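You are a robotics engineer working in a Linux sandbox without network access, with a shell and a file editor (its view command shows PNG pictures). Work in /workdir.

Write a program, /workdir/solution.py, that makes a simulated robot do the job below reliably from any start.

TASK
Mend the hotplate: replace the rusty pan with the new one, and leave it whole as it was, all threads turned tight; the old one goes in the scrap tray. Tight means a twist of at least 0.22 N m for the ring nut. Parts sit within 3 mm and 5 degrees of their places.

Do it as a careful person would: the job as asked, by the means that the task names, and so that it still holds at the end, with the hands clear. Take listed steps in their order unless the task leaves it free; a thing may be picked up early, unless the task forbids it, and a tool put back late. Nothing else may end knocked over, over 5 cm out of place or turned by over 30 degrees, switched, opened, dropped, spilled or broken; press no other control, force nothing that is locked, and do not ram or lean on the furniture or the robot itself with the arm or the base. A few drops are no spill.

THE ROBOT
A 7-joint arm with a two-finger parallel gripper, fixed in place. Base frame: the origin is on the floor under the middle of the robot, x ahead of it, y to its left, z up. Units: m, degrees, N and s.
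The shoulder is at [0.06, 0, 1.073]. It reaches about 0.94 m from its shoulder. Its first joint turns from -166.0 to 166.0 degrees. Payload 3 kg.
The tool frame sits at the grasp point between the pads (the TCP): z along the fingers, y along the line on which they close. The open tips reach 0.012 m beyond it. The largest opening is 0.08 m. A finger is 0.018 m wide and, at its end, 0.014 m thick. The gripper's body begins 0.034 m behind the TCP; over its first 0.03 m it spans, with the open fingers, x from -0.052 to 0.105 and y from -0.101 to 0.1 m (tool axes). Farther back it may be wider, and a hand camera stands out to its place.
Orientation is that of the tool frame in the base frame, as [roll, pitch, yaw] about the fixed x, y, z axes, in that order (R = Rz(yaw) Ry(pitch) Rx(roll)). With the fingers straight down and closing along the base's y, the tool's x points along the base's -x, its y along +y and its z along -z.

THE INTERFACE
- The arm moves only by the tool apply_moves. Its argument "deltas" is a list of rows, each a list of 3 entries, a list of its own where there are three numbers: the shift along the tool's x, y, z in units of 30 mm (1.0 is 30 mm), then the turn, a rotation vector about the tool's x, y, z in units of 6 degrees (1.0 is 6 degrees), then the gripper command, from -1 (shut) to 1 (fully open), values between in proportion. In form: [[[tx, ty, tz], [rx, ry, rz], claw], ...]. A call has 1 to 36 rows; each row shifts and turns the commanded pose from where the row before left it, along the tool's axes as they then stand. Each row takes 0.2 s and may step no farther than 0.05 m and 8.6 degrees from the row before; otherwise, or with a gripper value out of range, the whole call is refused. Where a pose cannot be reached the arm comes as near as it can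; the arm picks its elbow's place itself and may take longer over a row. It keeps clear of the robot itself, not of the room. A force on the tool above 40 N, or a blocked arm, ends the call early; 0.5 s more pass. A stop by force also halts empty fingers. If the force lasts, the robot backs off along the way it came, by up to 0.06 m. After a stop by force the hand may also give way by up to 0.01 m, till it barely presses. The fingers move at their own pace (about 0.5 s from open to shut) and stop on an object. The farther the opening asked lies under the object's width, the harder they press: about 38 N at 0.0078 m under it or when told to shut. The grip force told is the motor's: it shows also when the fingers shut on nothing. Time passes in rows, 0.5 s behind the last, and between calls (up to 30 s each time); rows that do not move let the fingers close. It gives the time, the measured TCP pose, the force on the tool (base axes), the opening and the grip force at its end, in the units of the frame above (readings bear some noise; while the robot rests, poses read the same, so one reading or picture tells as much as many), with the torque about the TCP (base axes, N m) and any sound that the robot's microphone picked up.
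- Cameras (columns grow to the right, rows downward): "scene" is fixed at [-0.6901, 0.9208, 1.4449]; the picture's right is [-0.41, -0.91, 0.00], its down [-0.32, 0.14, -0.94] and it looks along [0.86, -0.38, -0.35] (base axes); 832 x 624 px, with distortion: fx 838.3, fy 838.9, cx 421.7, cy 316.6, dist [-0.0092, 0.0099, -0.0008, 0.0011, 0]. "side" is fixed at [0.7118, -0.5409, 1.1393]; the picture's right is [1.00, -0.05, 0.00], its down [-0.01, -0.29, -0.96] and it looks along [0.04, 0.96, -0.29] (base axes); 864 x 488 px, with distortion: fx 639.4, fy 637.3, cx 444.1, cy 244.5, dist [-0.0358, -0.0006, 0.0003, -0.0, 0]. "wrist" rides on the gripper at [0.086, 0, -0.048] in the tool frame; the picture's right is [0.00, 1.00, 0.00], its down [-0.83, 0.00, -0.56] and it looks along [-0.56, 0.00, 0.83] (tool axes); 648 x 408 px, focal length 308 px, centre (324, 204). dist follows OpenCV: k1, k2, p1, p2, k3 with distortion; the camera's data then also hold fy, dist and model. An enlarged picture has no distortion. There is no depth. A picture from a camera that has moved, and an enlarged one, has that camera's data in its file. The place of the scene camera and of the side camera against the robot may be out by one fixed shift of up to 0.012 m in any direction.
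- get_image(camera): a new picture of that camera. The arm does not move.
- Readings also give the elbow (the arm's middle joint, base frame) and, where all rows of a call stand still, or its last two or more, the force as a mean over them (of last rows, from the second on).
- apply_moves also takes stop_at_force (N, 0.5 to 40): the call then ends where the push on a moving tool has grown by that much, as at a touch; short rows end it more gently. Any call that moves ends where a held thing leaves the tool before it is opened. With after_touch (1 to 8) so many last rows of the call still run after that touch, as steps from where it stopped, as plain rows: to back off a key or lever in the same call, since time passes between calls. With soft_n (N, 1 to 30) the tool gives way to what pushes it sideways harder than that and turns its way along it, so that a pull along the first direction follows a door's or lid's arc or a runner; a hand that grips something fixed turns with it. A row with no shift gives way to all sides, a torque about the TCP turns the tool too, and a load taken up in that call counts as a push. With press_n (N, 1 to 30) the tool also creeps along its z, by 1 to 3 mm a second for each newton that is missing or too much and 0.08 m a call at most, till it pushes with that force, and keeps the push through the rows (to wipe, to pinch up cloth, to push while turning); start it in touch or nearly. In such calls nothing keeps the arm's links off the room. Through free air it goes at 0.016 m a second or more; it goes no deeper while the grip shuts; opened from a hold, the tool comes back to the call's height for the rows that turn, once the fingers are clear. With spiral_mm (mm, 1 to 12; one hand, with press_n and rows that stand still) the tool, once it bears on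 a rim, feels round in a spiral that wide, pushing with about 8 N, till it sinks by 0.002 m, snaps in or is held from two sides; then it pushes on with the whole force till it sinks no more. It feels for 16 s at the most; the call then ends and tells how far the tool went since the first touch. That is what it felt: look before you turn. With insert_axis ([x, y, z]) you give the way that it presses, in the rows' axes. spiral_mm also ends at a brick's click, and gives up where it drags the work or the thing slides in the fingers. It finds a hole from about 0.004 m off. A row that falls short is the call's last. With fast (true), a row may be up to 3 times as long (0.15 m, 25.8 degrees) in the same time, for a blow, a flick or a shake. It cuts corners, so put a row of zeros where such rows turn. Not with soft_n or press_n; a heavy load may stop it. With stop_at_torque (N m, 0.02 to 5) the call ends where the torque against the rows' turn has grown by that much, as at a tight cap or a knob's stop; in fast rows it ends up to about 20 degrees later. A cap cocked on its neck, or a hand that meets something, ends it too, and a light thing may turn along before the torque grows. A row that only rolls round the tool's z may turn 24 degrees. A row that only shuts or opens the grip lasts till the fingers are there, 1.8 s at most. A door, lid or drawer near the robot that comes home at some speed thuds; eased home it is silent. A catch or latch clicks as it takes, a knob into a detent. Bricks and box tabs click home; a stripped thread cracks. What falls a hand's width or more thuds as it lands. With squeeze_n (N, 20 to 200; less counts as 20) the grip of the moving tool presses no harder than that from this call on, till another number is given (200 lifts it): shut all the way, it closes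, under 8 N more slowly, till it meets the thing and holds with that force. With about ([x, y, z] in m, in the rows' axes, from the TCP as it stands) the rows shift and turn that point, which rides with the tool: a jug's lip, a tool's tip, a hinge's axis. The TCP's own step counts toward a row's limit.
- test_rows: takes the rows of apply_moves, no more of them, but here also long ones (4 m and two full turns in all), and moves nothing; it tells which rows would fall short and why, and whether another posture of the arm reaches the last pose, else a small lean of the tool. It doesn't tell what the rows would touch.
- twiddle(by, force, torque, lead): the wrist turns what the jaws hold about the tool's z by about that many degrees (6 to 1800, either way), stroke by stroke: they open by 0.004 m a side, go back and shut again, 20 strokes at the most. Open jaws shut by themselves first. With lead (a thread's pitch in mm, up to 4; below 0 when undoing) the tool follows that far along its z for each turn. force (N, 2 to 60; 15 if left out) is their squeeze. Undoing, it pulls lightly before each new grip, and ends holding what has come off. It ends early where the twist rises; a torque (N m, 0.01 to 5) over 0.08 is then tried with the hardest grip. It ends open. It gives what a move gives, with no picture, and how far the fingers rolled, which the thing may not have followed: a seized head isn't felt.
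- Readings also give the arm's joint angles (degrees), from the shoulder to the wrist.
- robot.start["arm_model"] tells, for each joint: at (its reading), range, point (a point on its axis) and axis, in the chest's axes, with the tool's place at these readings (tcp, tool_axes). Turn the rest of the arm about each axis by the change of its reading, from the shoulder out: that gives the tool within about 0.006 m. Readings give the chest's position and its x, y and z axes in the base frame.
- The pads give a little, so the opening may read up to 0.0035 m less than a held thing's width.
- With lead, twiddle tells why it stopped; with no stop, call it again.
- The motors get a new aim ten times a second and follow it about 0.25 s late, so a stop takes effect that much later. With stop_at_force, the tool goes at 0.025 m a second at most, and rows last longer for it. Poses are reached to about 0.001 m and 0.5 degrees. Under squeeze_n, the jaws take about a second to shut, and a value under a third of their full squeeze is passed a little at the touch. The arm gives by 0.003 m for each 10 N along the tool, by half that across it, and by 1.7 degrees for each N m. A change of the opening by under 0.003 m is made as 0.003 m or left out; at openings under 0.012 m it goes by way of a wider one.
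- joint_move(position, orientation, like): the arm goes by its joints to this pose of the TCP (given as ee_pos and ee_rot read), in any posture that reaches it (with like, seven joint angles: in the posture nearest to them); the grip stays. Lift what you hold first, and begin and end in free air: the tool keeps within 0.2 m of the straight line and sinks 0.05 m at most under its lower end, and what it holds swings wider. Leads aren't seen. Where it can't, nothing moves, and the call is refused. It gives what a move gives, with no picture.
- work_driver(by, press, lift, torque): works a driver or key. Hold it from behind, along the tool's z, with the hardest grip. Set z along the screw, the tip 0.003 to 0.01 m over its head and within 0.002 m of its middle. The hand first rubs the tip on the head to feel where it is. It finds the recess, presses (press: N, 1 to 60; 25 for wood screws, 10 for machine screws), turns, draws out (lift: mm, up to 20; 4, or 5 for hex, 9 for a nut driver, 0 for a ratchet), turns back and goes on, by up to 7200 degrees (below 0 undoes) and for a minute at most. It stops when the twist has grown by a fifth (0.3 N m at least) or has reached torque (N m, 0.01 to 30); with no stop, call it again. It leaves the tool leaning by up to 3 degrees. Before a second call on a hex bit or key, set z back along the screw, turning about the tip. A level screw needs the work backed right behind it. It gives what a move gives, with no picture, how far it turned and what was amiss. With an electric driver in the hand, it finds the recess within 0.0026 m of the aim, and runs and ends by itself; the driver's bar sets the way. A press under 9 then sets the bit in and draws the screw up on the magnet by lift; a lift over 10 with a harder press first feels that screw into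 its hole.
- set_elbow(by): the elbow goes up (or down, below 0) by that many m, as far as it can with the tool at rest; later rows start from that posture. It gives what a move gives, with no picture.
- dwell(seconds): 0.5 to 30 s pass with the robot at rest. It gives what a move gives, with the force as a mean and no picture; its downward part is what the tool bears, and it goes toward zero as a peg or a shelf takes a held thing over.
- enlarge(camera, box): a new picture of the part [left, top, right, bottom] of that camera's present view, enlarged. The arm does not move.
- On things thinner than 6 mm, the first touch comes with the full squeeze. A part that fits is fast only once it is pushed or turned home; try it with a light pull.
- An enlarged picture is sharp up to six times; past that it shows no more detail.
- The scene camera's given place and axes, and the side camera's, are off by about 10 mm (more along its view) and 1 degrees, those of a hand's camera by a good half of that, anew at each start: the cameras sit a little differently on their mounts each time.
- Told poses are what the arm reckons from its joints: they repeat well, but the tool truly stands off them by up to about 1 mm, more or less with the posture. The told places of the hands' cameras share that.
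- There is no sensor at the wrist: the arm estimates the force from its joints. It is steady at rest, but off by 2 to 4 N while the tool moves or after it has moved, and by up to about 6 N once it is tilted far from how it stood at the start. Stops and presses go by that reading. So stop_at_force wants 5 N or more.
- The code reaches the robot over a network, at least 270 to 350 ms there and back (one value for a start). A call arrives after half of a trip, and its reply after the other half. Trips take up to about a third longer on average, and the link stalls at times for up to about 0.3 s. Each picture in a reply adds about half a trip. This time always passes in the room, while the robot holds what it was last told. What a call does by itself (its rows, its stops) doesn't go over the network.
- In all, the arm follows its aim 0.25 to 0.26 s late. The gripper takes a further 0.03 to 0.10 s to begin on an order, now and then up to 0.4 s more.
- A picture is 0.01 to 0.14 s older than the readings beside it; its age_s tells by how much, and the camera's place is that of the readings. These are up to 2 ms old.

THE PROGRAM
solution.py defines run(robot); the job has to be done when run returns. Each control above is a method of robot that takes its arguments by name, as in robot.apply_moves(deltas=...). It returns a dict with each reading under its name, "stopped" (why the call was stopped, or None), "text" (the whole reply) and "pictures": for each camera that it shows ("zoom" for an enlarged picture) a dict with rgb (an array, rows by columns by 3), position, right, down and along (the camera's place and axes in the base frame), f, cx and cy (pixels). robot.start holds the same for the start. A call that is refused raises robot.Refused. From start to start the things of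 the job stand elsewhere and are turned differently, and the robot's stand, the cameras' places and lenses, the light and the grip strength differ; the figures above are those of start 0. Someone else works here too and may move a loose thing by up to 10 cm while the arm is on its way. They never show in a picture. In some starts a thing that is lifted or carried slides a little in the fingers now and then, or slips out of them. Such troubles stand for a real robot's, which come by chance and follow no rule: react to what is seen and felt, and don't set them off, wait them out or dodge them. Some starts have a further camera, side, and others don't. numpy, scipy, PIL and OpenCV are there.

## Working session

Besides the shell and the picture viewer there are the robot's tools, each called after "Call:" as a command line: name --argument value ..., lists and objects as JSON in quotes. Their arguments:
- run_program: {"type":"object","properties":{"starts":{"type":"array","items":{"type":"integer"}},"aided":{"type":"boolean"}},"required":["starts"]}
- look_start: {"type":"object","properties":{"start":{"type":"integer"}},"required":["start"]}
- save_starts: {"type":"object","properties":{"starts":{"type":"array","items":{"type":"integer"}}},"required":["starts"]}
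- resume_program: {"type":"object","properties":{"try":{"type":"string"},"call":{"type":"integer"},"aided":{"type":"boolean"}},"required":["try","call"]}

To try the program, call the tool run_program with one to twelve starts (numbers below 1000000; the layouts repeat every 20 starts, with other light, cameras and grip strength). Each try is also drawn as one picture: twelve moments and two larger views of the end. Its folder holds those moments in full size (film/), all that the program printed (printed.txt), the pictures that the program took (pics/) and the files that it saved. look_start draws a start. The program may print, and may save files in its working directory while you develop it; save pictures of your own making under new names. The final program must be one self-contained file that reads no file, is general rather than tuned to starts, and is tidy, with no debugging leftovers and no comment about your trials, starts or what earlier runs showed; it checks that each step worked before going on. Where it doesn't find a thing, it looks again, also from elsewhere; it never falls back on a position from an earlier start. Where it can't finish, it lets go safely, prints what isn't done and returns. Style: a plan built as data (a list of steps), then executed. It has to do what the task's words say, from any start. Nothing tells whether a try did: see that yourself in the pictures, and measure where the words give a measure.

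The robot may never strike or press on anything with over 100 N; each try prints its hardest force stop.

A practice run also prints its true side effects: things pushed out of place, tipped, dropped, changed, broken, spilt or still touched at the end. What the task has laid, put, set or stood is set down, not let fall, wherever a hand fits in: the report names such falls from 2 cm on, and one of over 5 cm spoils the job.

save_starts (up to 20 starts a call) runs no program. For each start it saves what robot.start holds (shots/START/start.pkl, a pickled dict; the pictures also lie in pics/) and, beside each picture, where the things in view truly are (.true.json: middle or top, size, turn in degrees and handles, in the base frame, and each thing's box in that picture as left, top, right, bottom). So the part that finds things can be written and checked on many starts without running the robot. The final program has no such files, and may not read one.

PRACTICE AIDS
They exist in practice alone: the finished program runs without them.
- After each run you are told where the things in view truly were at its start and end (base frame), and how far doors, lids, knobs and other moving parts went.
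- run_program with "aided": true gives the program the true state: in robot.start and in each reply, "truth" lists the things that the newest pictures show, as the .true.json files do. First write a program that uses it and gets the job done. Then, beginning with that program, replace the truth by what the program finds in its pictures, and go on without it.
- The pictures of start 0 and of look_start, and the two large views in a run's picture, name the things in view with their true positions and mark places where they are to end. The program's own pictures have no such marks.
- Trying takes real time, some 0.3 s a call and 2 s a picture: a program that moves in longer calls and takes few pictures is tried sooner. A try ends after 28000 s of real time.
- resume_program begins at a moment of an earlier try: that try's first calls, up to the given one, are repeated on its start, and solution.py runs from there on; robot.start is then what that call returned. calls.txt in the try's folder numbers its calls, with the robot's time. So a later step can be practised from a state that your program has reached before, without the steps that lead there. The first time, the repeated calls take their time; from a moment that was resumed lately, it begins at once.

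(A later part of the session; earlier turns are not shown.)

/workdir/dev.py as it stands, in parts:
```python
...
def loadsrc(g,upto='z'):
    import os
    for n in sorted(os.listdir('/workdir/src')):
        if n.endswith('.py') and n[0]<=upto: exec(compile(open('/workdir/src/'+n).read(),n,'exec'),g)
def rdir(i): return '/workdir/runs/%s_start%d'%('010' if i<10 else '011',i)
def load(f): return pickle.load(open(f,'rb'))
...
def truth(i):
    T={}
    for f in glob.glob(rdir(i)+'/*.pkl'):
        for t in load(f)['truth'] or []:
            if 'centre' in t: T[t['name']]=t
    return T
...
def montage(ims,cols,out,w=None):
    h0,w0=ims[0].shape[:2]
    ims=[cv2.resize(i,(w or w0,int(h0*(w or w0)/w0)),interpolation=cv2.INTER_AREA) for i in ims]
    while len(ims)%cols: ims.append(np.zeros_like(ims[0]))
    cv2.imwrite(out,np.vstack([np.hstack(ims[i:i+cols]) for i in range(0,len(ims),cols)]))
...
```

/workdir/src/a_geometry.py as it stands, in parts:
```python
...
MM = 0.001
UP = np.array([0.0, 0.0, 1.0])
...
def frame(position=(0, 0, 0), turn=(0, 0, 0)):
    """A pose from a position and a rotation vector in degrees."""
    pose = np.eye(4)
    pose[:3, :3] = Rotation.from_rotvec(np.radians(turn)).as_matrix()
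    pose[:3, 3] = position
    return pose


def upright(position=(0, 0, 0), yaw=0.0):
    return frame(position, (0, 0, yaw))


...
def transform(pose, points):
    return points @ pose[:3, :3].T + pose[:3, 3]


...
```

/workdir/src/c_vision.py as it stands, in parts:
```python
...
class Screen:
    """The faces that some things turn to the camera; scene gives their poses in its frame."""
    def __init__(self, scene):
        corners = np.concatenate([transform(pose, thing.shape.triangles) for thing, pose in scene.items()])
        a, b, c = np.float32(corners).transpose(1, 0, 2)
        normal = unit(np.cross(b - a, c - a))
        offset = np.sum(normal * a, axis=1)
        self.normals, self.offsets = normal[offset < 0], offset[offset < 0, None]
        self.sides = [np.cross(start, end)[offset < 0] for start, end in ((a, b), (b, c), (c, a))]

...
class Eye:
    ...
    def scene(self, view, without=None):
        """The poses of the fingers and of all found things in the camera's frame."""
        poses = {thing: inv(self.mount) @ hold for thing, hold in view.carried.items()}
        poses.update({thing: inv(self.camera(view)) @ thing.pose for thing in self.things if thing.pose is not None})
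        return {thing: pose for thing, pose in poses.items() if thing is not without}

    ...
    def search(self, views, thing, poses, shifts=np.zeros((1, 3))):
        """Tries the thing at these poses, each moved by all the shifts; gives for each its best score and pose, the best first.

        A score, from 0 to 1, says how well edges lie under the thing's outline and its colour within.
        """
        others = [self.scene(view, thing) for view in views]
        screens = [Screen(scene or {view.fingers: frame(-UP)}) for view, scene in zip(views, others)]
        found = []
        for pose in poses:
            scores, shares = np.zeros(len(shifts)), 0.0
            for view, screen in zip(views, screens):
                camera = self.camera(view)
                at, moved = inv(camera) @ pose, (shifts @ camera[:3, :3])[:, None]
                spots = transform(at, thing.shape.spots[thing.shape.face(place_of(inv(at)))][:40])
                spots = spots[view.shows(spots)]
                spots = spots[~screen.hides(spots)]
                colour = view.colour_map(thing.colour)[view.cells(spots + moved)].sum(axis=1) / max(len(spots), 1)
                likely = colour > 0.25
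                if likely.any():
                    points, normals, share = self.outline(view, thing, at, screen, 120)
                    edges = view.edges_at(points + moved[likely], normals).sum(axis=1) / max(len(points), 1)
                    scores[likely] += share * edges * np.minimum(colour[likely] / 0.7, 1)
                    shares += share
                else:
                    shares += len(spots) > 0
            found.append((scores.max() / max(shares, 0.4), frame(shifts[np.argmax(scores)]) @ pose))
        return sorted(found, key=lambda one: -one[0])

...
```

```bash
cd /workdir; cat src/f_look.py; cat dev.py; cat t5.py
```

```text
# ------------------------------------------------------------------------------------------ looking

NOMINAL_MOUNT = FLIP @ frame((0.086, 0, -0.0475), (0, 0, 90)) @ frame(turn=(-34.25, 0, 0))
MOUNT_SPREAD = (6, 6, 6, 1, 1, 1)
FOUND, LIKELY, IN_SIGHT = 0.55, 0.1, 0.4
FAR, NEAR = 0.55, 0.2
CALIBRATION_VIEWS = [(0, (0, 0, 0)), (-80, (0, 0, 0)), (0, (0, -20, 0)), (80, (20, 0, 0)), (160, (0, 0, 0))]
SEARCH_VIEWS = [(0, FAR, 0), (0, 0.35, 100), (0, 0.35, -80), (0, 0.35, 170), (0.3, FAR, 0), (-0.3, FAR, 0)]


def attitudes(thing):
    """The ways in which a thing may be lying, coarsely."""
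    yaws = range(0, thing.period, 10) if thing.period else [0]
    tilts = (0, 15, 30, 45, 60, 90, 150, 165, 180) if isinstance(thing, Part) else (0,)
    return [frame(turn=tilt * heading(way)) @ upright(yaw=yaw)
            for tilt in tilts for way in range(0, 360, {0: 360, 180: 360, 15: 45, 165: 45}.get(tilt, 30)) for yaw in yaws]


class Lookout:
    """Takes the camera about and keeps the bench's poses up to date. A held part has no pose, but a hold in the hand."""

    def __init__(self, robot):
        self.robot = robot
        self.arm = Arm(robot)
        self.bench = Bench(self.arm)
        self.eye = Eye(NOMINAL_MOUNT, self.bench.things)
        self.held = self.hold = self.view = None
        self.lost = {}

    # ---- getting about

    def travel(self, goal):
        """Goes up, across and down to a pose in free air, no higher than the things on the way ask for."""
        arm, goal = self.arm, self.arm.drawn_in(goal)
        points = [HAND_POINTS, finger_points(arm.gap)] + ([transform(self.hold, self.held.shape.points[::5])] if self.held else [])
        stride = 0.02 if self.held else 0.03
        if apart(place_of(goal), place_of(arm.hand)) > 5 * MM or norm(turn_of(inv(goal) @ arm.hand)) > 5:
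            height = self.bench.passing_height(arm.path(arm.hand, goal, 10 * MM), np.concatenate(points))
            height = max(height, self.bench.body.top + 0.12 * bool(self.lost))
            for pose in (arm.hand, goal):
                if pose[2, 3] < height - 2 * MM:
                    arm.go(arm.drawn_in(raised(pose, height - pose[2, 3])), stride)
        arm.go(goal, stride)

    def vantage(self, target, distance, roll=0.0, lean=(0, 0, 0)):
        """The hand's pose that brings the target into the middle of the picture; with no roll, the camera is toward the robot."""
        hand = upright(target, bearing(target - self.arm.shoulder) + roll) @ frame(turn=lean)
        return self.arm.drawn_in(hand @ frame(-transform(self.eye.mount, distance * UP)), 10 * MM)

    def look(self, hand=None):
        """A view from where the hand is, or from a pose that is first raised clear of the things under it."""
        if hand is not None:
            points = [finger_points(self.arm.gap), HAND_POINTS] + ([transform(self.hold, self.held.shape.points)] if self.held else [])
            height = max(self.bench.passing_height([hand], np.concatenate(points)), self.bench.body.top + 0.12 * bool(self.lost))
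            self.travel(raised(hand, max(height - hand[2, 3], 0)))
        self.arm.rest()
        picture = self.robot.get_image(camera="wrist")["pictures"]["wrist"]
        self.view = View(picture, self.arm.hand, self.arm.gap, [(self.held, self.hold)] * bool(self.held))
        return self.view

    def overview(self, target, distance=FAR, turn=0.0):
        """A view of the target from the hotplate's front, or from that far round it."""
        roll = yaw_of(self.bench.body.pose) + 90 - bearing(target - self.arm.shoulder) + turn
        return self.look(self.vantage(target, distance, np.clip(wrapped(roll - ROLL_MIDDLE) + ROLL_MIDDLE, -95, 185)))

    # ---- the first look round

    def survey(self):
        """Finds the hotplate, learns from it how the camera sits on the hand, and charts the bench round it."""
        arm, bench = self.arm, self.bench
        arm.open_to(FULL_OPENING)
        ahead = arm.bearing(arm.hand)
        for turn in (0, 35, -35, 70, -70):
            place = arm.shoulder + 0.42 * heading(ahead + turn) + 0.18 * UP
            arm.go(upright(place, ahead + turn) @ frame(turn=(0, 10, 0)))
            self.find_fingers(self.look())
            if self.find_hotplate(self.view) and self.calibrate():
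                break
        else:
            raise Trouble("the hotplate is nowhere to be seen")
        self.chart_board()
        self.lost = {thing: bench.body.middle for thing in (bench.tray, bench.new_pan)}

    def find_fingers(self, view):
        """Sets the mount roughly, by where the fingers show."""
        poses = [view.hand @ frame(shift) for shift in nearby(20, 5, 20)]
        score, pose = self.eye.search([view], view.fingers, poses, nearby(2.4, 0.8, 2.4))[0]
        if score > FOUND:
            self.eye.mount = inv(pose) @ view.hand @ self.eye.mount
            self.eye.fit([view], {}, (4, 3, 2), MOUNT_SPREAD)

    def stack_up(self, grate_pose):
        """Takes the hotplate to be standing whole under its grate."""
        bench = self.bench
        bench.body.pose = grate_pose @ inv(upright(bench.grate.seat * UP, 45))
        for part in bench.parts:
            part.pose = None if part is bench.new_pan else bench.seat(part)

    def find_hotplate(self, view):
        """Looks all over a view, at any height, for the grate's ring with a rusty pan under it."""
        bench, eye, camera = self.bench, self.eye, self.eye.camera(view)
        for thing in bench.things:
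            thing.pose = None
        pixels = lattice(*(np.arange(18, size, 36) for size in view.size))
        rays = np.column_stack([(pixels - view.centre) / view.focal, np.ones(len(pixels))]) @ camera[:3, :3].T
        poses = [upright(place_of(camera) - ray * drop / ray[2]) for drop in 0.3 * 1.05 ** np.arange(16) for ray in rays if ray[2] < -0.5]
        rings = [pose for _, pose in eye.search([view], bench.grate, poses, nearby(36, 4))[:12]]
        grates = eye.search([view], bench.grate, [ring @ upright(yaw=yaw) for ring in rings for yaw in range(0, 90, 5)], nearby(4, 2))
        for score, pose in grates[:40]:
            if score > FOUND and eye.search([view], bench.old_pan, [pose], nearby(6, 2))[0][0] > 2 * LIKELY:
                self.stack_up(pose)
                return True
        return False

    def calibrate(self):
        """Goes round the hotplate, and fits it and the camera's mount to the views; tells if they agree."""
        bench, eye = self.bench, self.eye
        view = self.look(self.vantage(bench.cap.middle, NEAR + 0.06))
        poses = [raised(bench.grate.pose, rise) @ upright(yaw=yaw) for rise in around(0.03, 0.005) for yaw in around(4, 2)]
        self.stack_up(eye.search([view], bench.grate, poses, nearby(32, 2))[0][1])
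        eye.fit([view], {bench.grate: (3, 3, 3, 0, 0, 2)}, (5, 3, 2))
        self.stack_up(bench.grate.pose)
        front = max(QUARTERS, key=lambda yaw: self.knob_shows(view, yaw))
        self.stack_up(bench.grate.pose @ upright(yaw=front))
        views = [view] + [self.look(self.vantage(bench.cap.middle, NEAR, roll, lean)) for roll, lean in CALIBRATION_VIEWS]
        spread = (4, 4, 4, 0, 0, 2)
        eye.fit(views, {bench.grate: spread}, (10, 7, 5, 3), MOUNT_SPREAD)
        self.stack_up(bench.grate.pose)
        things = (bench.body, bench.grate, bench.cap, bench.old_pan)
        eye.fit(views, dict.fromkeys(things, spread), (5, 3, 2, 1.5, 1.5), MOUNT_SPREAD)
        return all(eye.score(views, thing) > FOUND for thing in (bench.grate, bench.old_pan))

    def knob_shows(self, view, yaw):
        """How dark it is where the knob would be, were the hotplate turned by yaw."""
        spots = transform(self.bench.body.pose @ upright(yaw=yaw), MM * np.array([55, -120, 35]) + nearby(6, 3, 6))
        spots = transform(inv(self.eye.camera(view)), spots)
        return np.mean(view.colour_map(DARK)[view.cells(spots)] * view.shows(spots) * ~Screen(self.eye.scene(view)).hides(spots))

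    def chart_board(self):
        """Finds the board that the hotplate stands on, and the table's edges round it."""
        bench, board = self.bench, self.bench.board
        views = [self.overview(transform(bench.body.pose, side * 0.2 * heading(0))) for side in (-1, 1)]
        under = raised(bench.body.pose, -board.height)
        shifts = lattice(around(0.2, 3 * MM), around(0.09, 3 * MM), [0]) @ under[:3, :3].T
        score, board.pose = self.eye.search(views, board, [under @ upright(yaw=yaw) for yaw in around(16, 0.8)], shifts)[0]
        if score < 2 * LIKELY:
            raise Trouble("the board's edges do not show")
        self.eye.fit(views, {board: (3, 3, 0, 0, 0, 1)}, (3, 2))
        front, skew = self.table_edge(views, board.pose @ upright(yaw=-90), board.half[::-1])
        square = board.pose @ upright(yaw=skew)
        left, right = (self.table_edge(views, square @ upright(yaw=yaw), board.half)[0] for yaw in (180, 0))
        bench.table.half = np.array([left + right, front + board.half[1]]) / 2
        bench.table.pose = square @ frame(((right - left) / 2, (board.half[1] - front) / 2, -bench.table.height))
        bench.backdrop.pose = board.pose @ frame((0, board.half[1] + bench.backdrop.half[1] + 25 * MM, 0))

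    def table_edge(self, views, outward, half):
        """The distance and the skew of the first straight edge beyond the board, along the x axis of outward."""
        distances, skews, along = half[0] + np.arange(16, 330, 2) * MM, around(5, 0.5), np.linspace(-half[1], half[1], 40)
        lines = lattice(distances, skews, along)
        points = np.column_stack([lines[:, 0] - lines[:, 2] * np.tan(np.radians(lines[:, 1])), lines[:, 2], 0 * lines[:, 2]])
        clear, shown = 0, 0
        for view in views:
            pose = inv(self.eye.camera(view)) @ outward
            local = transform(pose, points)
            clear += view.shows(local) * view.edges_at(local, view.across(local, pose[:3, 1]))
            shown += view.shows(local)
        clear, shown = (values.reshape(len(distances), len(skews), -1).mean(axis=2) for values in (clear, shown))
        clear = clear / np.maximum(shown, 0.3)
        ends = (clear.max(axis=1) > FOUND) | (shown.max(axis=1) < 0.3)
        first = np.argmax(ends) if ends.any() else len(distances) - 1
        number, skew = np.unravel_index(np.argmax(clear[first:first + 8]), (8, len(skews)))
        return distances[first + number], skews[skew]

    # ---- keeping track

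    def lose(self, thing, near):
        """Notes that the thing is to be looked for, starting near this point."""
        self.lost[thing] = near
        if thing is not self.bench.body:
            thing.pose = None

    def follow(self, view, things, sideways=12):
        """Fits the things that the view shows to it, and loses those that it ought to show but does not; tells if none was lost."""
        eye, spreads = self.eye, {}
        for thing in things:
            if thing.pose is not None and eye.shown(view, thing) > IN_SIGHT:
                score, pose = eye.search([view], thing, [thing.pose], nearby(sideways, 1.5))[0]
                thing.pose = pose
                eye.fit([view], {thing: (2, 2, 2, 2, 2, 2) if isinstance(thing, Part) else (2, 2, 0, 0, 0, 2)}, (4, 2.5, 1.5))
                if eye.score([view], thing) < FOUND:
                    self.lose(thing, thing.middle)
        return not self.lost

    def glance(self):
        """Looks over the bench, and finds whatever is not where it was."""
        bench = self.bench
        view = self.overview(bench.body.middle)
        for thing in bench.things[1:]:
            if (thing.pose is not None and self.eye.shown(view, thing) > 0.6
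                    and self.eye.search([view], thing, [thing.pose], nearby(6, 2))[0][0] < 0.8 * FOUND):
                self.lose(thing, thing.middle)
        for thing in bench.things:
            if thing in self.lost:
                self.find(thing)

    def resting(self, thing, turns, points, slack):
        """Poses of the thing in each of these turns, with its middle over each of these points."""
        drops = [(turn, thing.lowest(turn) * UP + transform(turn, thing.height / 2 * UP) * (1, 1, 0)) for turn in turns]
        levels = self.bench.levels if isinstance(thing, Part) else lambda *_: [self.bench.board.top + thing.lowest(np.eye(4))]
        return [frame((*point[:2], level) - drop) @ turn for point in points for level in levels(point, slack) for turn, drop in drops]

    def find(self, thing):
        """Searches the whole table for a lost thing from one side after another, and looks closely at what may be it."""
        bench, near, last = self.bench, self.lost[thing], thing.pose
        cells = transform(bench.table.pose, lattice(around(bench.table.half[0], 60 * MM), around(bench.table.half[1] + 0.06, 60 * MM), [0]))
        level = [turn for turn in attitudes(thing) if tilt_of(turn) < 1]
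        for aside, distance, turn in SEARCH_VIEWS:
            view = self.overview(np.array([*near[:2], bench.board.top]) + aside * bench.board.pose[:3, 0], distance, turn)
            found = self.eye.search([view], thing, self.resting(thing, level, cells, 30 * MM), nearby(30, 5 * distance))
            tried = []
            for score, pose in found:
                if score > LIKELY and len(tried) < 2 and all(apart(place_of(pose), other) > 50 * MM for other in tried):
                    tried.append(place_of(pose))
                    if self.examine(thing, pose):
                        del self.lost[thing]
                        return
                    thing.pose = last
        raise Trouble(f"the {thing.name} is nowhere to be seen")

    def examine(self, thing, pose):
        """Looks at a thing that may be near this pose from the two sides that show it best; tells if it is there."""
        thing.pose = pose
        middle, preview = thing.middle, copy.copy(self.view)
        hands, shown = [self.vantage(middle, 0.24 + thing.half[0], roll) for roll in range(-90, 181, 45)], []
        for preview.hand in hands:
            shown.append(self.eye.shown(preview, thing) - 0.001 * abs(self.arm.roll(preview.hand)))
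        pair = max(itertools.combinations(range(len(hands)), 2), key=lambda two: shown[two[0]] + shown[two[1]] - (two[1] - two[0] < 2))
        views = [self.look(hands[number]) for number in pair]
        level = [turn for turn in attitudes(thing) if tilt_of(turn) < 1]
        for turns in (level, attitudes(thing)):
            if self.eye.pinpoint(views, thing, self.resting(thing, turns, [middle], 30 * MM), nearby(24, 3, 6)) > FOUND + 0.2 * (turns is level):
                return True
        return False

    def sight_held(self):
        """Measures how the held part sits in the fingers, and tells if it is to be seen there."""
        part, view = self.held, self.look()
        turns = lattice(around(8, 4) if part in self.bench.pans else [0], around(24, 4), [0])
        poses = [view.hand @ turned(self.hold, turn, place_of(WALL_PINCH)) for turn in turns]
        shifts = lattice(around(12 * MM, MM), around(MM, MM), around(12 * MM, MM)) @ view.hand[:3, :3].T
        part.pose = self.eye.search([view], part, poses, shifts)[0][1]
        self.eye.fit([view], {part: (2, 0.5, 2, 3 if part in self.bench.pans else 1, 2, 1)}, (5, 3, 2, 1.5), pivot=view.hand)
        seen = self.eye.score([view], part) > FOUND
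        if seen:
            self.hold = view.carried[part] = inv(view.hand) @ part.pose
        part.pose = None
        return seen
import pickle,glob,sys,time
import numpy as np, cv2
from scipy.spatial.transform import Rotation
def source(names):
    return ''.join(open('/workdir/src/'+n).read() for n in names)
def loadsrc(g,upto='z'):
    import os
    for n in sorted(os.listdir('/workdir/src')):
        if n.endswith('.py') and n[0]<=upto: exec(compile(open('/workdir/src/'+n).read(),n,'exec'),g)
def rdir(i): return '/workdir/runs/%s_start%d'%('010' if i<10 else '011',i)
def load(f): return pickle.load(open(f,'rb'))
FLIP=np.diag([-1.,1,-1,1])
def handof(d):
    T=np.eye(4); T[:3,:3]=Rotation.from_euler('xyz',d['ee_rot'],degrees=True).as_matrix(); T[:3,3]=d['ee_pos']; return T@FLIP
def camof(d):
    T=np.eye(4); T[:3,:3]=np.array([d['right'],d['down'],d['along']]).T; T[:3,3]=d['position']
    u,_,v=np.linalg.svd(T[:3,:3]); T[:3,:3]=u@v; return T
NOM=np.eye(4); NOM[:3,:3]=Rotation.from_euler('xyz',[-34.25,0,90],degrees=True).as_matrix(); NOM[:3,3]=[0.086,0,-0.0475]; NOM=FLIP@NOM
def truth(i):
    T={}
    for f in glob.glob(rdir(i)+'/*.pkl'):
        for t in load(f)['truth'] or []:
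            if 'centre' in t: T[t['name']]=t
    return T
def draw(g,eye,view,which=None,scale=2,reach=2):
    im=cv2.resize(np.uint8(view.image[:,:,::-1].clip(0,255)),None,fx=scale,fy=scale,interpolation=cv2.INTER_CUBIC)
    sc=eye.scene(view)
    for t in which or sc:
        if t not in sc: continue
        for loc,px,n,s in eye.matches(view,t,reach):
            p0=view.project(g['transform'](sc[t],loc)); o=np.linalg.norm(px-p0,axis=1)
            for p,oo,ss in zip(p0,o,s):
                col=(0,255,0) if oo<0.4*reach and ss>0.15 else (0,255,255) if oo<0.7*reach and ss>0.15 else (0,0,255)
                cv2.circle(im,tuple(np.int32(((p+0.5)*scale-0.5)*16)),18,col,-1,cv2.LINE_AA,4)
    return im
def montage(ims,cols,out,w=None):
    h0,w0=ims[0].shape[:2]
    ims=[cv2.resize(i,(w or w0,int(h0*(w or w0)/w0)),interpolation=cv2.INTER_AREA) for i in ims]
    while len(ims)%cols: ims.append(np.zeros_like(ims[0]))
    cv2.imwrite(out,np.vstack([np.hstack(ims[i:i+cols]) for i in range(0,len(ims),cols)]))
class FakeRobot:
    def __init__(s,i): s.start=load('/workdir/shots/%d/start.pkl'%i)
def true_pose(g,t):
    return g['upright']((t['centre'][0],t['centre'][1],t['foot_top_z'][0]),t['yaw'])
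from dev import *
loadsrc(globals(),'f')
np.set_printoptions(precision=1,suppress=True,linewidth=200)
B=load('ba.pkl')['M']; MM_={}; ims=[]
for i in map(int,sys.argv[1:]) if sys.argv[1:] else range(20):
    T=truth(i); c=np.array(T['ring nut']['centre'])*[1,1,0]; yaw=T['hotplate']['yaw']
    L=Lookout(FakeRobot(i)); b=L.bench
    def V(k): d=load(rdir(i)+'/%s.pkl'%k); return View(d,camof(d)@inv(NOM),d['gap'])
    seq=iter(['c0','c2','c1','c6','c5','c4','o1','o2'])
    L.look=lambda hand=None: V(next(seq))
    t=time.time(); v=V('o0'); L.find_fingers(v); ok1=L.find_hotplate(v); t1=time.time(); ok2=L.calibrate(); t2=time.time()
    MM_[i]=L.eye.mount
    L.chart_board(); t3=time.time()
    tb=T['maple pastry board']; off=inv(upright((*tb['centre'][:2],.735),tb['yaw']))@b.board.pose
    tp=place_of(inv(b.board.pose)@b.table.pose)
    print(i,int(ok1),int(ok2),'mount',(place_of(L.eye.mount)-place_of(B[i]))/MM,'%.2f'%norm(turn_of(inv(B[i])@L.eye.mount)),'body',(place_of(b.body.pose)-c-.747*UP)/MM,'%.1f'%wrapped(yaw_of(b.body.pose)-yaw),'board',place_of(off)[:2]/MM,'%.1f'%yaw_of(off),'table',np.round(np.array([tp[0]-b.table.half[0],tp[0]+b.table.half[0],tp[1]-b.table.half[1]])/MM),'%.1f'%yaw_of(b.table.pose),np.diff([t,t1,t2,t3]))
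pickle.dump(MM_,open('mounts.pkl','wb'))
```

```bash
cd /workdir; cat src/g_job.py; ls old old/*; cat mka.sh
```

```text
# ------------------------------------------------------------------------------------------ the job

STANDOFF = 60 * MM
THREAD_PITCH_MM, THREAD_HEIGHT = 1.5, 4.5 * MM
TIGHT_NM = 0.35


class Job(Lookout):
    """The skills that the plan's steps call on. Each one checks its own result, and raises Trouble if that is bad."""

    # ---- taking and putting

    def close_in(self, part, goals):
        """Looks at the part from right over it and brings the open fingers round it."""
        arm = self.arm
        for _ in range(4):
            grip = self.bench.best_grip(part, part.pose, goals)
            self.travel(part.pose @ grip @ frame(STANDOFF * UP))
            arm.open_to(part.opening)
            expected = place_of(part.pose)
            if not self.sight(part):
                self.search(part)
            elif norm(place_of(part.pose) - expected) < 8 * MM:
                break
        else:
            raise Trouble(f"the {part.name} does not stay in sight")
        if not all(arm.move(part.pose @ grip @ frame(short * UP), guard=BUMP_N) for short in (22 * MM, 0)):
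            arm.go(arm.drawn_in(arm.hand @ frame(STANDOFF * UP)))
            raise Trouble(f"the fingers met something on their way to the {part.name}")
        return grip

    def take(self, part, goals):
        arm = self.arm
        grip = self.close_in(part, goals)
        if part is self.bench.nut and self.on_stud(part):
            self.unscrew()
        else:
            arm.open_to(0)
        self.held, self.hold = part, self.bench.hold_of(part, grip)
        if part is self.bench.nut:
            self.hold = inv(grip)
        start = arm.hand
        lifted = self.gripping() and arm.move(arm.drawn_in(raised(start, 36 * MM)), guard=20)
        if not lifted or not self.gripping():
            self.let_go()
            raise Trouble(f"the {part.name} did not come up with the fingers")

    def gripping(self):
        return max(0.4 * self.held.width, self.held.width - 3 * MM) < self.arm.gap < self.held.width + 4 * MM

    def let_go(self):
        """Opens the fingers and draws them back."""
        part, self.held = self.held, None
        if self.arm.gap > 0.4 * part.width:
            part.pose = self.arm.hand @ self.hold
        self.arm.open_to(part.opening)
        self.arm.move(self.arm.drawn_in(self.arm.hand @ frame(20 * MM * UP)), guard=BUMP_N)
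        self.arm.go(self.arm.drawn_in(self.arm.hand @ frame((STANDOFF - 20 * MM) * UP)))

    def put(self, goals, mate=None, entry=0.0):
        """Lowers the held part onto a goal, which rides with its mate; it may first touch at the height entry."""
        arm, part = self.arm, self.held
        merit, number, give = self.bench.best_landing(part, self.hold, goals)
        if not np.isfinite(merit):
            raise Trouble(f"the hand has no room or reach to put the {part.name} down")
        goal = goals[number][0]
        on_mate = inv(mate.pose) @ goal if mate else None
        for attempt in range(4):
            self.travel(raised(goal @ inv(given(self.hold, give)), entry + STANDOFF))
            self.sight_held(mate)
            goal = mate.pose @ on_mate if mate else goal
            landing = goal @ inv(given(self.hold, give))
            droop = 2 * part.half[0] * np.sin(np.radians(give))
            if all(arm.move(arm.drawn_in(raised(landing, above), -MM), guard=BUMP_N) for above in (STANDOFF / 2 + entry + droop, 4 * MM + entry + droop)):
                arm.move(raised(landing, -4 * MM), guard=TOUCH_N + 4 * (give > 0))
            short = arm.hand[2, 3] - landing[2, 3]
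            self.log('put', part.name, attempt, 'short', round(short / MM, 1), 'off', np.round((place_of(arm.hand) - place_of(landing))[:2] / MM, 1), 'give', give)
            if not self.gripping():
                self.let_go()
                raise Trouble(f"the {part.name} slipped out")
            if short < 2.5 * MM + droop / 3:
                self.let_go()
                part.pose = raised(goal, 0)
                return
            arm.go(arm.drawn_in(raised(arm.hand, entry + droop + 20 * MM)), 10 * MM)
        raise Trouble(f"the {part.name} does not go down into its place")

    def on_stud(self, part):
        return self.bench.on_hotplate(part)

    def unscrew(self):
        """Undoes the nut by half turns, with a light pull after each, and ends holding it."""
        arm = self.arm
        axis, yaw = arm.aim, arm.bearing(arm.aim)
        for stroke in range(16):
            begin, end = (upright(place_of(axis) + (stroke + done) * THREAD_PITCH_MM / 2 * MM * UP, yaw + roll)
                          for done, roll in ((0, -45), (1, 135)))
            arm.move(begin, free=False)
            arm.open_to(0)
            arm.move(raised(end, MM), free=False)
            if arm.move(raised(end, 13 * MM), stride=MM, guard=7, free=False):
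                return
            arm.move(end, free=False)
            arm.open_to(self.bench.nut.opening)
        raise Trouble("the ring nut does not come off")

    def carry(self, part, goals, mate=None, entry=0.0):
        if self.held is not part:
            self.take(part, goals)
        self.put(goals, mate, entry)
        if not self.sight(part):
            raise Trouble(f"the {part.name} is not where it was put")

    # ---- steps

    def set_aside(self, part):
        self.carry(part, self.bench.goals(part, self.bench.free_spot(part)))

    def scrap(self, part):
        self.carry(part, self.bench.goals(part, self.bench.scrap_spot()), self.bench.tray)

    def fit(self, part):
        bench = self.bench
        mate, entry = {bench.cap: (bench.crown, 7), bench.grate: (bench.body, 7)}.get(part, (bench.body, 93 - part.seat / MM))
        seat = bench.seat(part)
        if part is bench.nut:
            seat, entry = raised(seat, THREAD_HEIGHT), entry - THREAD_HEIGHT / MM
        if part is bench.cap:
            seat[:2, 3] = mate.pose[:2, 3]
        self.carry(part, bench.goals(part, seat, 0 if part in (bench.nut, *bench.pans) else 0.3 * MM), mate, entry * MM)

    def tighten(self, part):
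        self.close_in(part, None)
        for _ in range(4):
            reading = self.arm.twiddle(by=720, lead=THREAD_PITCH_MM, torque=TIGHT_NM, force=30)
            self.log('tighten', reading['stopped'], reading.get('fingers rolled'))
            if reading["stopped"]:
                break
        self.held, self.hold = part, inv(self.arm.hand) @ self.bench.seat(part)
        self.let_go()
        self.sight(part)


PLAN = [
    ("survey", None),
    ("set_aside", "grate"),
    ("set_aside", "cap"),
    ("set_aside", "crown"),
    ("set_aside", "nut"),
    ("scrap", "old_pan"),
    ("fit", "new_pan"),
    ("fit", "nut"),
    ("tighten", "nut"),
    ("fit", "crown"),
    ("fit", "cap"),
    ("fit", "grate"),
]


def run(robot):
    job = Job(robot)
    for skill, name in PLAN:
        for attempt in range(4):
            try:
                job.log('STEP', skill, name)
                getattr(job, skill)(*([getattr(job.bench, name)] if name else []))
                break
            except Trouble as trouble:
                print(skill, name, trouble)
                job.log('TROUBLE', trouble)
        else:
            print('gave up')
            return
    job.arm.go(job.arm.drawn_in(raised(job.arm.hand, 0.1), 0.05))
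old:
aided
src2

old/aided:
f_look.py

old/src2:
a_geometry.py
b_shapes.py
b_things.py
c_vision.py
d_arm.py
e_bench.py
g_job.py
cat src/a_*.py src/b_*.py src/d_*.py src/e_*.py aided/f_look.py src/g_*.py > solution.py; python -c "import solution"
```

View /workdir/start0/pics/000_scene.png

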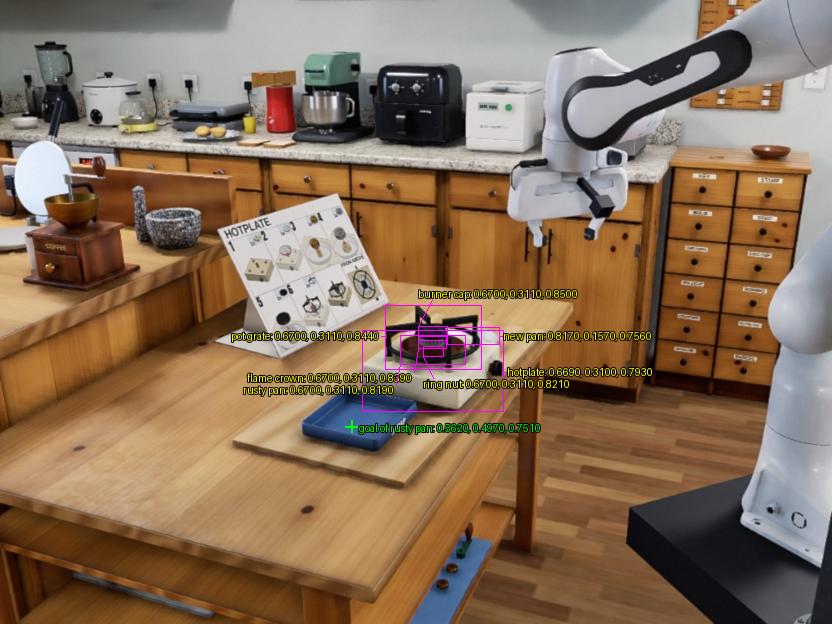

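```bash
cd /workdir; python - <<'E'
import re
p='src/c_vision.py'; s=open(p).read()
s=s.replace("""        corners = np.concatenate([transform(pose, thing.shape.triangles) for thing, pose in scene.items()])
        a, b, c = np.float32(corners).transpose(1, 0, 2)""","""        corners = [transform(pose, thing.shape.triangles) for thing, pose in scene.items()]
        a, b, c = np.float32(np.concatenate([np.empty((0, 3, 3)), *corners])).transpose(1, 0, 2)""")
s=s.replace("""        others = [self.scene(view, thing) for view in views]
        screens = [Screen(scene or {view.fingers: frame(-UP)}) for view, scene in zip(views, others)]
""","""        screens = [Screen(self.scene(view, thing)) for view in views]
""")
open(p,'w').write(s)
E
export OMP_NUM_THREADS=1 OPENBLAS_NUM_THREADS=1; timeout 560 python t5.py
```

```text
0 1 1 mount [0. 0. 0.] 0.17 body [-0.7 -1.5 -0.6] 0.2 board [  2.6 -46.4] 3.3 table [-600.  592. -187.] -46.7 [3.1 1.7 3.6]
1 1 1 mount [ 0.1 -0.  -0.1] 0.08 body [-1.5 -1.4 -0.6] 0.0 board [ 0.9 -1.5] -0.3 table [-578.  614. -195.] -44.8 [3.  1.6 3.4]
2 1 1 mount [ 0.1 -0.   0. ] 0.04 body [ 1.9 -0.1  0.1] -0.1 board [1.6 0.8] -0.1 table [-580.  612. -195.] -45.1 [3.  1.7 3.4]
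3 1 1 mount [ 7.3 -5.3 -9.1] 0.95 body [ 0.   0.8 -0.6] -89.6 board [ 21.9 -13.8] -86.6 table [-382.  470. -495.] -132.6 [3.  2.  4.4]
4 1 1 mount [-0.   0.2  0.1] 0.06 body [0.5 1.7 0.1] 0.0 board [1.  1.3] 0.1 table [-497.  621. -194.] -48.4 [3.2 1.8 4. ]
5 1 1 mount [-0.1 -0.1  0.3] 0.11 body [-1.2  0.8  0.3] -0.0 board [ -2.4 -46.2] 2.0 table [-506.  684. -190.] -45.5 [3.4 2.  4.1]
6 1 1 mount [-0.2 -0.   0.2] 0.05 body [ 1.  -1.1 -0. ] -0.5 board [  1.7 -37.9] 1.3 table [-577.  617. -182.] -48.7 [3.8 2.  3.9]
7 1 1 mount [0.1 0.1 0. ] 0.08 body [ 0.3  0.6 -0.4] -0.5 board [  1.5 -39.2] 1.0 table [-604.  592. -181.] -48.5 [3.9 2.  3.9]
8 1 1 mount [ 0.  -0.1  0.1] 0.07 body [ 0.8 -1.1  0.1] -90.1 board [ 26.  -25.1] -84.2 table [-389.  491. -491.] -128.2 [3.1 1.7 3.8]
9 1 1 mount [ 0.1  0.  -0.5] 0.08 body [ 0.1  1.2 -1. ] 0.3 board [ -0.2 -55.4] -0.2 table [-592.  600. -181.] -47.2 [3.  1.6 3.5]
10 1 1 mount [ 0.   0.2 -0. ] 0.11 body [ 1.6 -0.  -0.5] -0.2 board [  1.8 -48.6] -0.7 table [-515.  653. -185.] -47.7 [3.1 1.7 3.6]
11 1 1 mount [-6.4  0.3  3.1] 1.04 body [ 1.2 -2.7  0. ] -0.2 board [-173.2  -55.1] 2.3 table [-378.  544. -182.] -45.2 [2.9 1.6 3.6]
12 1 1 mount [0.  0.1 0. ] 0.03 body [ 0.1  1.5 -0.3] -0.0 board [  0.6 -50.3] -2.0 table [-387.  597. -417.] -50.0 [2.9 1.6 3.6]
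13 1 1 mount [-4.1  0.3  1.5] 0.70 body [-0.7 -1.7 -0.6] 0.0 board [ 2.7 -2.1] 0.0 table [-599.  595. -191.] -48.0 [2.9 1.8 3.7]
14 1 1 mount [-2.1 -0.   2. ] 0.40 body [ 0.3  0.5 -0.2] 0.0 board [ 0.9 -0.1] 0.0 table [-593.  599. -195.] -44.5 [3.1 1.8 3.6]
15 1 1 mount [-6.1  0.7  2.8] 0.96 body [ 1.9  0.5 -0.5] -0.2 board [1.  1.7] 0.4 table [-556.  642. -178.] -40.1 [2.8 1.6 3.6]
16 1 1 mount [ 4.   2.1 -0.3] 0.83 body [ 0.8 -1.1 -0.1] -89.8 board [ 13.1 192.9] -89.8 table [-376.  390. -379.] -135.8 [3.5 1.7 4. ]
17 1 1 mount [12.2 -8.3 -7.9] 1.08 body [ 0.5 -1.2 -0.1] -89.8 board [ 16.2 193.4] -90.0 table [-376.  390. -381.] -133.0 [3.3 1.6 4. ]
18 1 1 mount [-5.5 -0.2  2.6] 0.80 body [-1.4  0.8  0.6] 0.1 board [-189.5  -54.6] 2.7 table [-438.  568. -356.] -40.3 [3.  1.6 3.7]
19 1 1 mount [-6.   0.4  3.2] 0.91 body [-0.5 -1.8  0.2] -0.4 board [  1.5 -57.6] -1.0 table [-470.  658. -185.] -47.5 [3.2 1.7 3.8]
```

```bash
cd /workdir; cat > t6.py <<'E'
from dev import *
loadsrc(globals(),'f')
np.set_printoptions(precision=0,suppress=True,linewidth=200)
ims=[]
for i in range(20):
    T=truth(i); tb=T['maple pastry board']; B=upright((*tb['centre'][:2],.735),tb['yaw'])
    def rel(n): return transform(inv(B),np.array(T[n]['centre']))[:2]/MM
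    print(i,np.array(tb['centre'][:2])/MM,round(tb['yaw'],1),'hot',rel('ring nut'),round(T['hotplate']['yaw']-tb['yaw'],1),'tray',rel('scrap tray'),round(T['scrap tray']['yaw']-tb['yaw'],1),'new',rel('new pan') if 'new pan' in T else None)
for i in (0,3,9,17):
    for k in ('o0','o1','o2'): ims.append(load(rdir(i)+'/%s.pkl'%k)['rgb'][:,:,::-1])
montage(ims,3,'/tmp/a.png')
print(T.keys())
E
python t6.py
```

```text
0 [716. 340.] -48.0 hot [ -9. -54.] -1.0 tray [-220.   -9.] 0.0 new [204. -47.]
1 [514. 315.] -45.0 hot [ 4. 29.] 0.0 tray [-220.   -9.] 0.0 new [190. -63.]
2 [587. 313.] -46.0 hot [ -5. -19.] 3.0 tray [-220.  -10.] 0.0 new [210. -37.]
3 [538. 396.] -44.0 hot [ -1. -48.] -8.0 tray [-219.   -9.] 0.0 new [195.  -5.]
4 [605. 309.] -44.0 hot [-8. 48.] 1.0 tray [-220.  -11.] 0.0 new [204.  90.]
5 [686. 374.] -47.0 hot [  3. -42.] -1.0 tray [-220.  -11.] 0.0 new [201. -73.]
6 [622. 352.] -46.0 hot [-10. -32.] 4.0 tray [-220.  -10.] 0.0 new [209.  84.]
7 [608. 301.] -46.0 hot [ 14. -13.] 0.0 tray [-220.  -12.] 0.0 new [195.  -5.]
8 [608. 315.] -47.0 hot [ -4. -52.] -3.0 tray [-220.  -11.] 0.0 new [205.  59.]
9 [648. 498.] -45.0 hot [  6. -47.] 5.0 tray [-220.  -12.] 0.0 new [195.  -4.]
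10 [656. 408.] -44.0 hot [  1. -43.] 5.0 tray [-220.  -10.] 0.0 new [194.  -6.]
11 [572. 417.] -48.0 hot [ -7. -42.] -1.0 tray [-220.  -11.] 0.0 new [210. -53.]
12 [710. 430.] -43.0 hot [-5. 24.] 5.0 tray [-220.   -9.] 0.0 new [203. -30.]
13 [606. 376.] -43.0 hot [-19.  50.] 0.0 tray [-220.  -10.] 0.0 new [205. -52.]
14 [709. 344.] -47.0 hot [-10.  39.] -5.0 tray [-220.  -11.] 0.0 new [195.  27.]
15 [542. 378.] -44.0 hot [ 7. 54.] 0.0 tray [-220.  -11.] 0.0 new [195.  -3.]
16 [631. 276.] -46.0 hot [-12.  54.] 3.0 tray [-220.   -9.] 0.0 new [208.   9.]
17 [674. 372.] -43.0 hot [ 0. 32.] -1.0 tray [-220.  -10.] 0.0 new [208. -53.]
18 [615. 376.] -48.0 hot [ 5. 46.] 3.0 tray [-220.  -12.] 0.0 new [195.  -3.]
19 [490. 442.] -44.0 hot [ -9. -52.] 2.0 tray [-220.   -8.] 0.0 new [181. -57.]
dict_keys(['hotplate', 'new pan', 'flame crown', 'burner cap', 'pot grate', 'ring nut', 'rusty pan', 'maple pastry board', 'scrap tray'])
```

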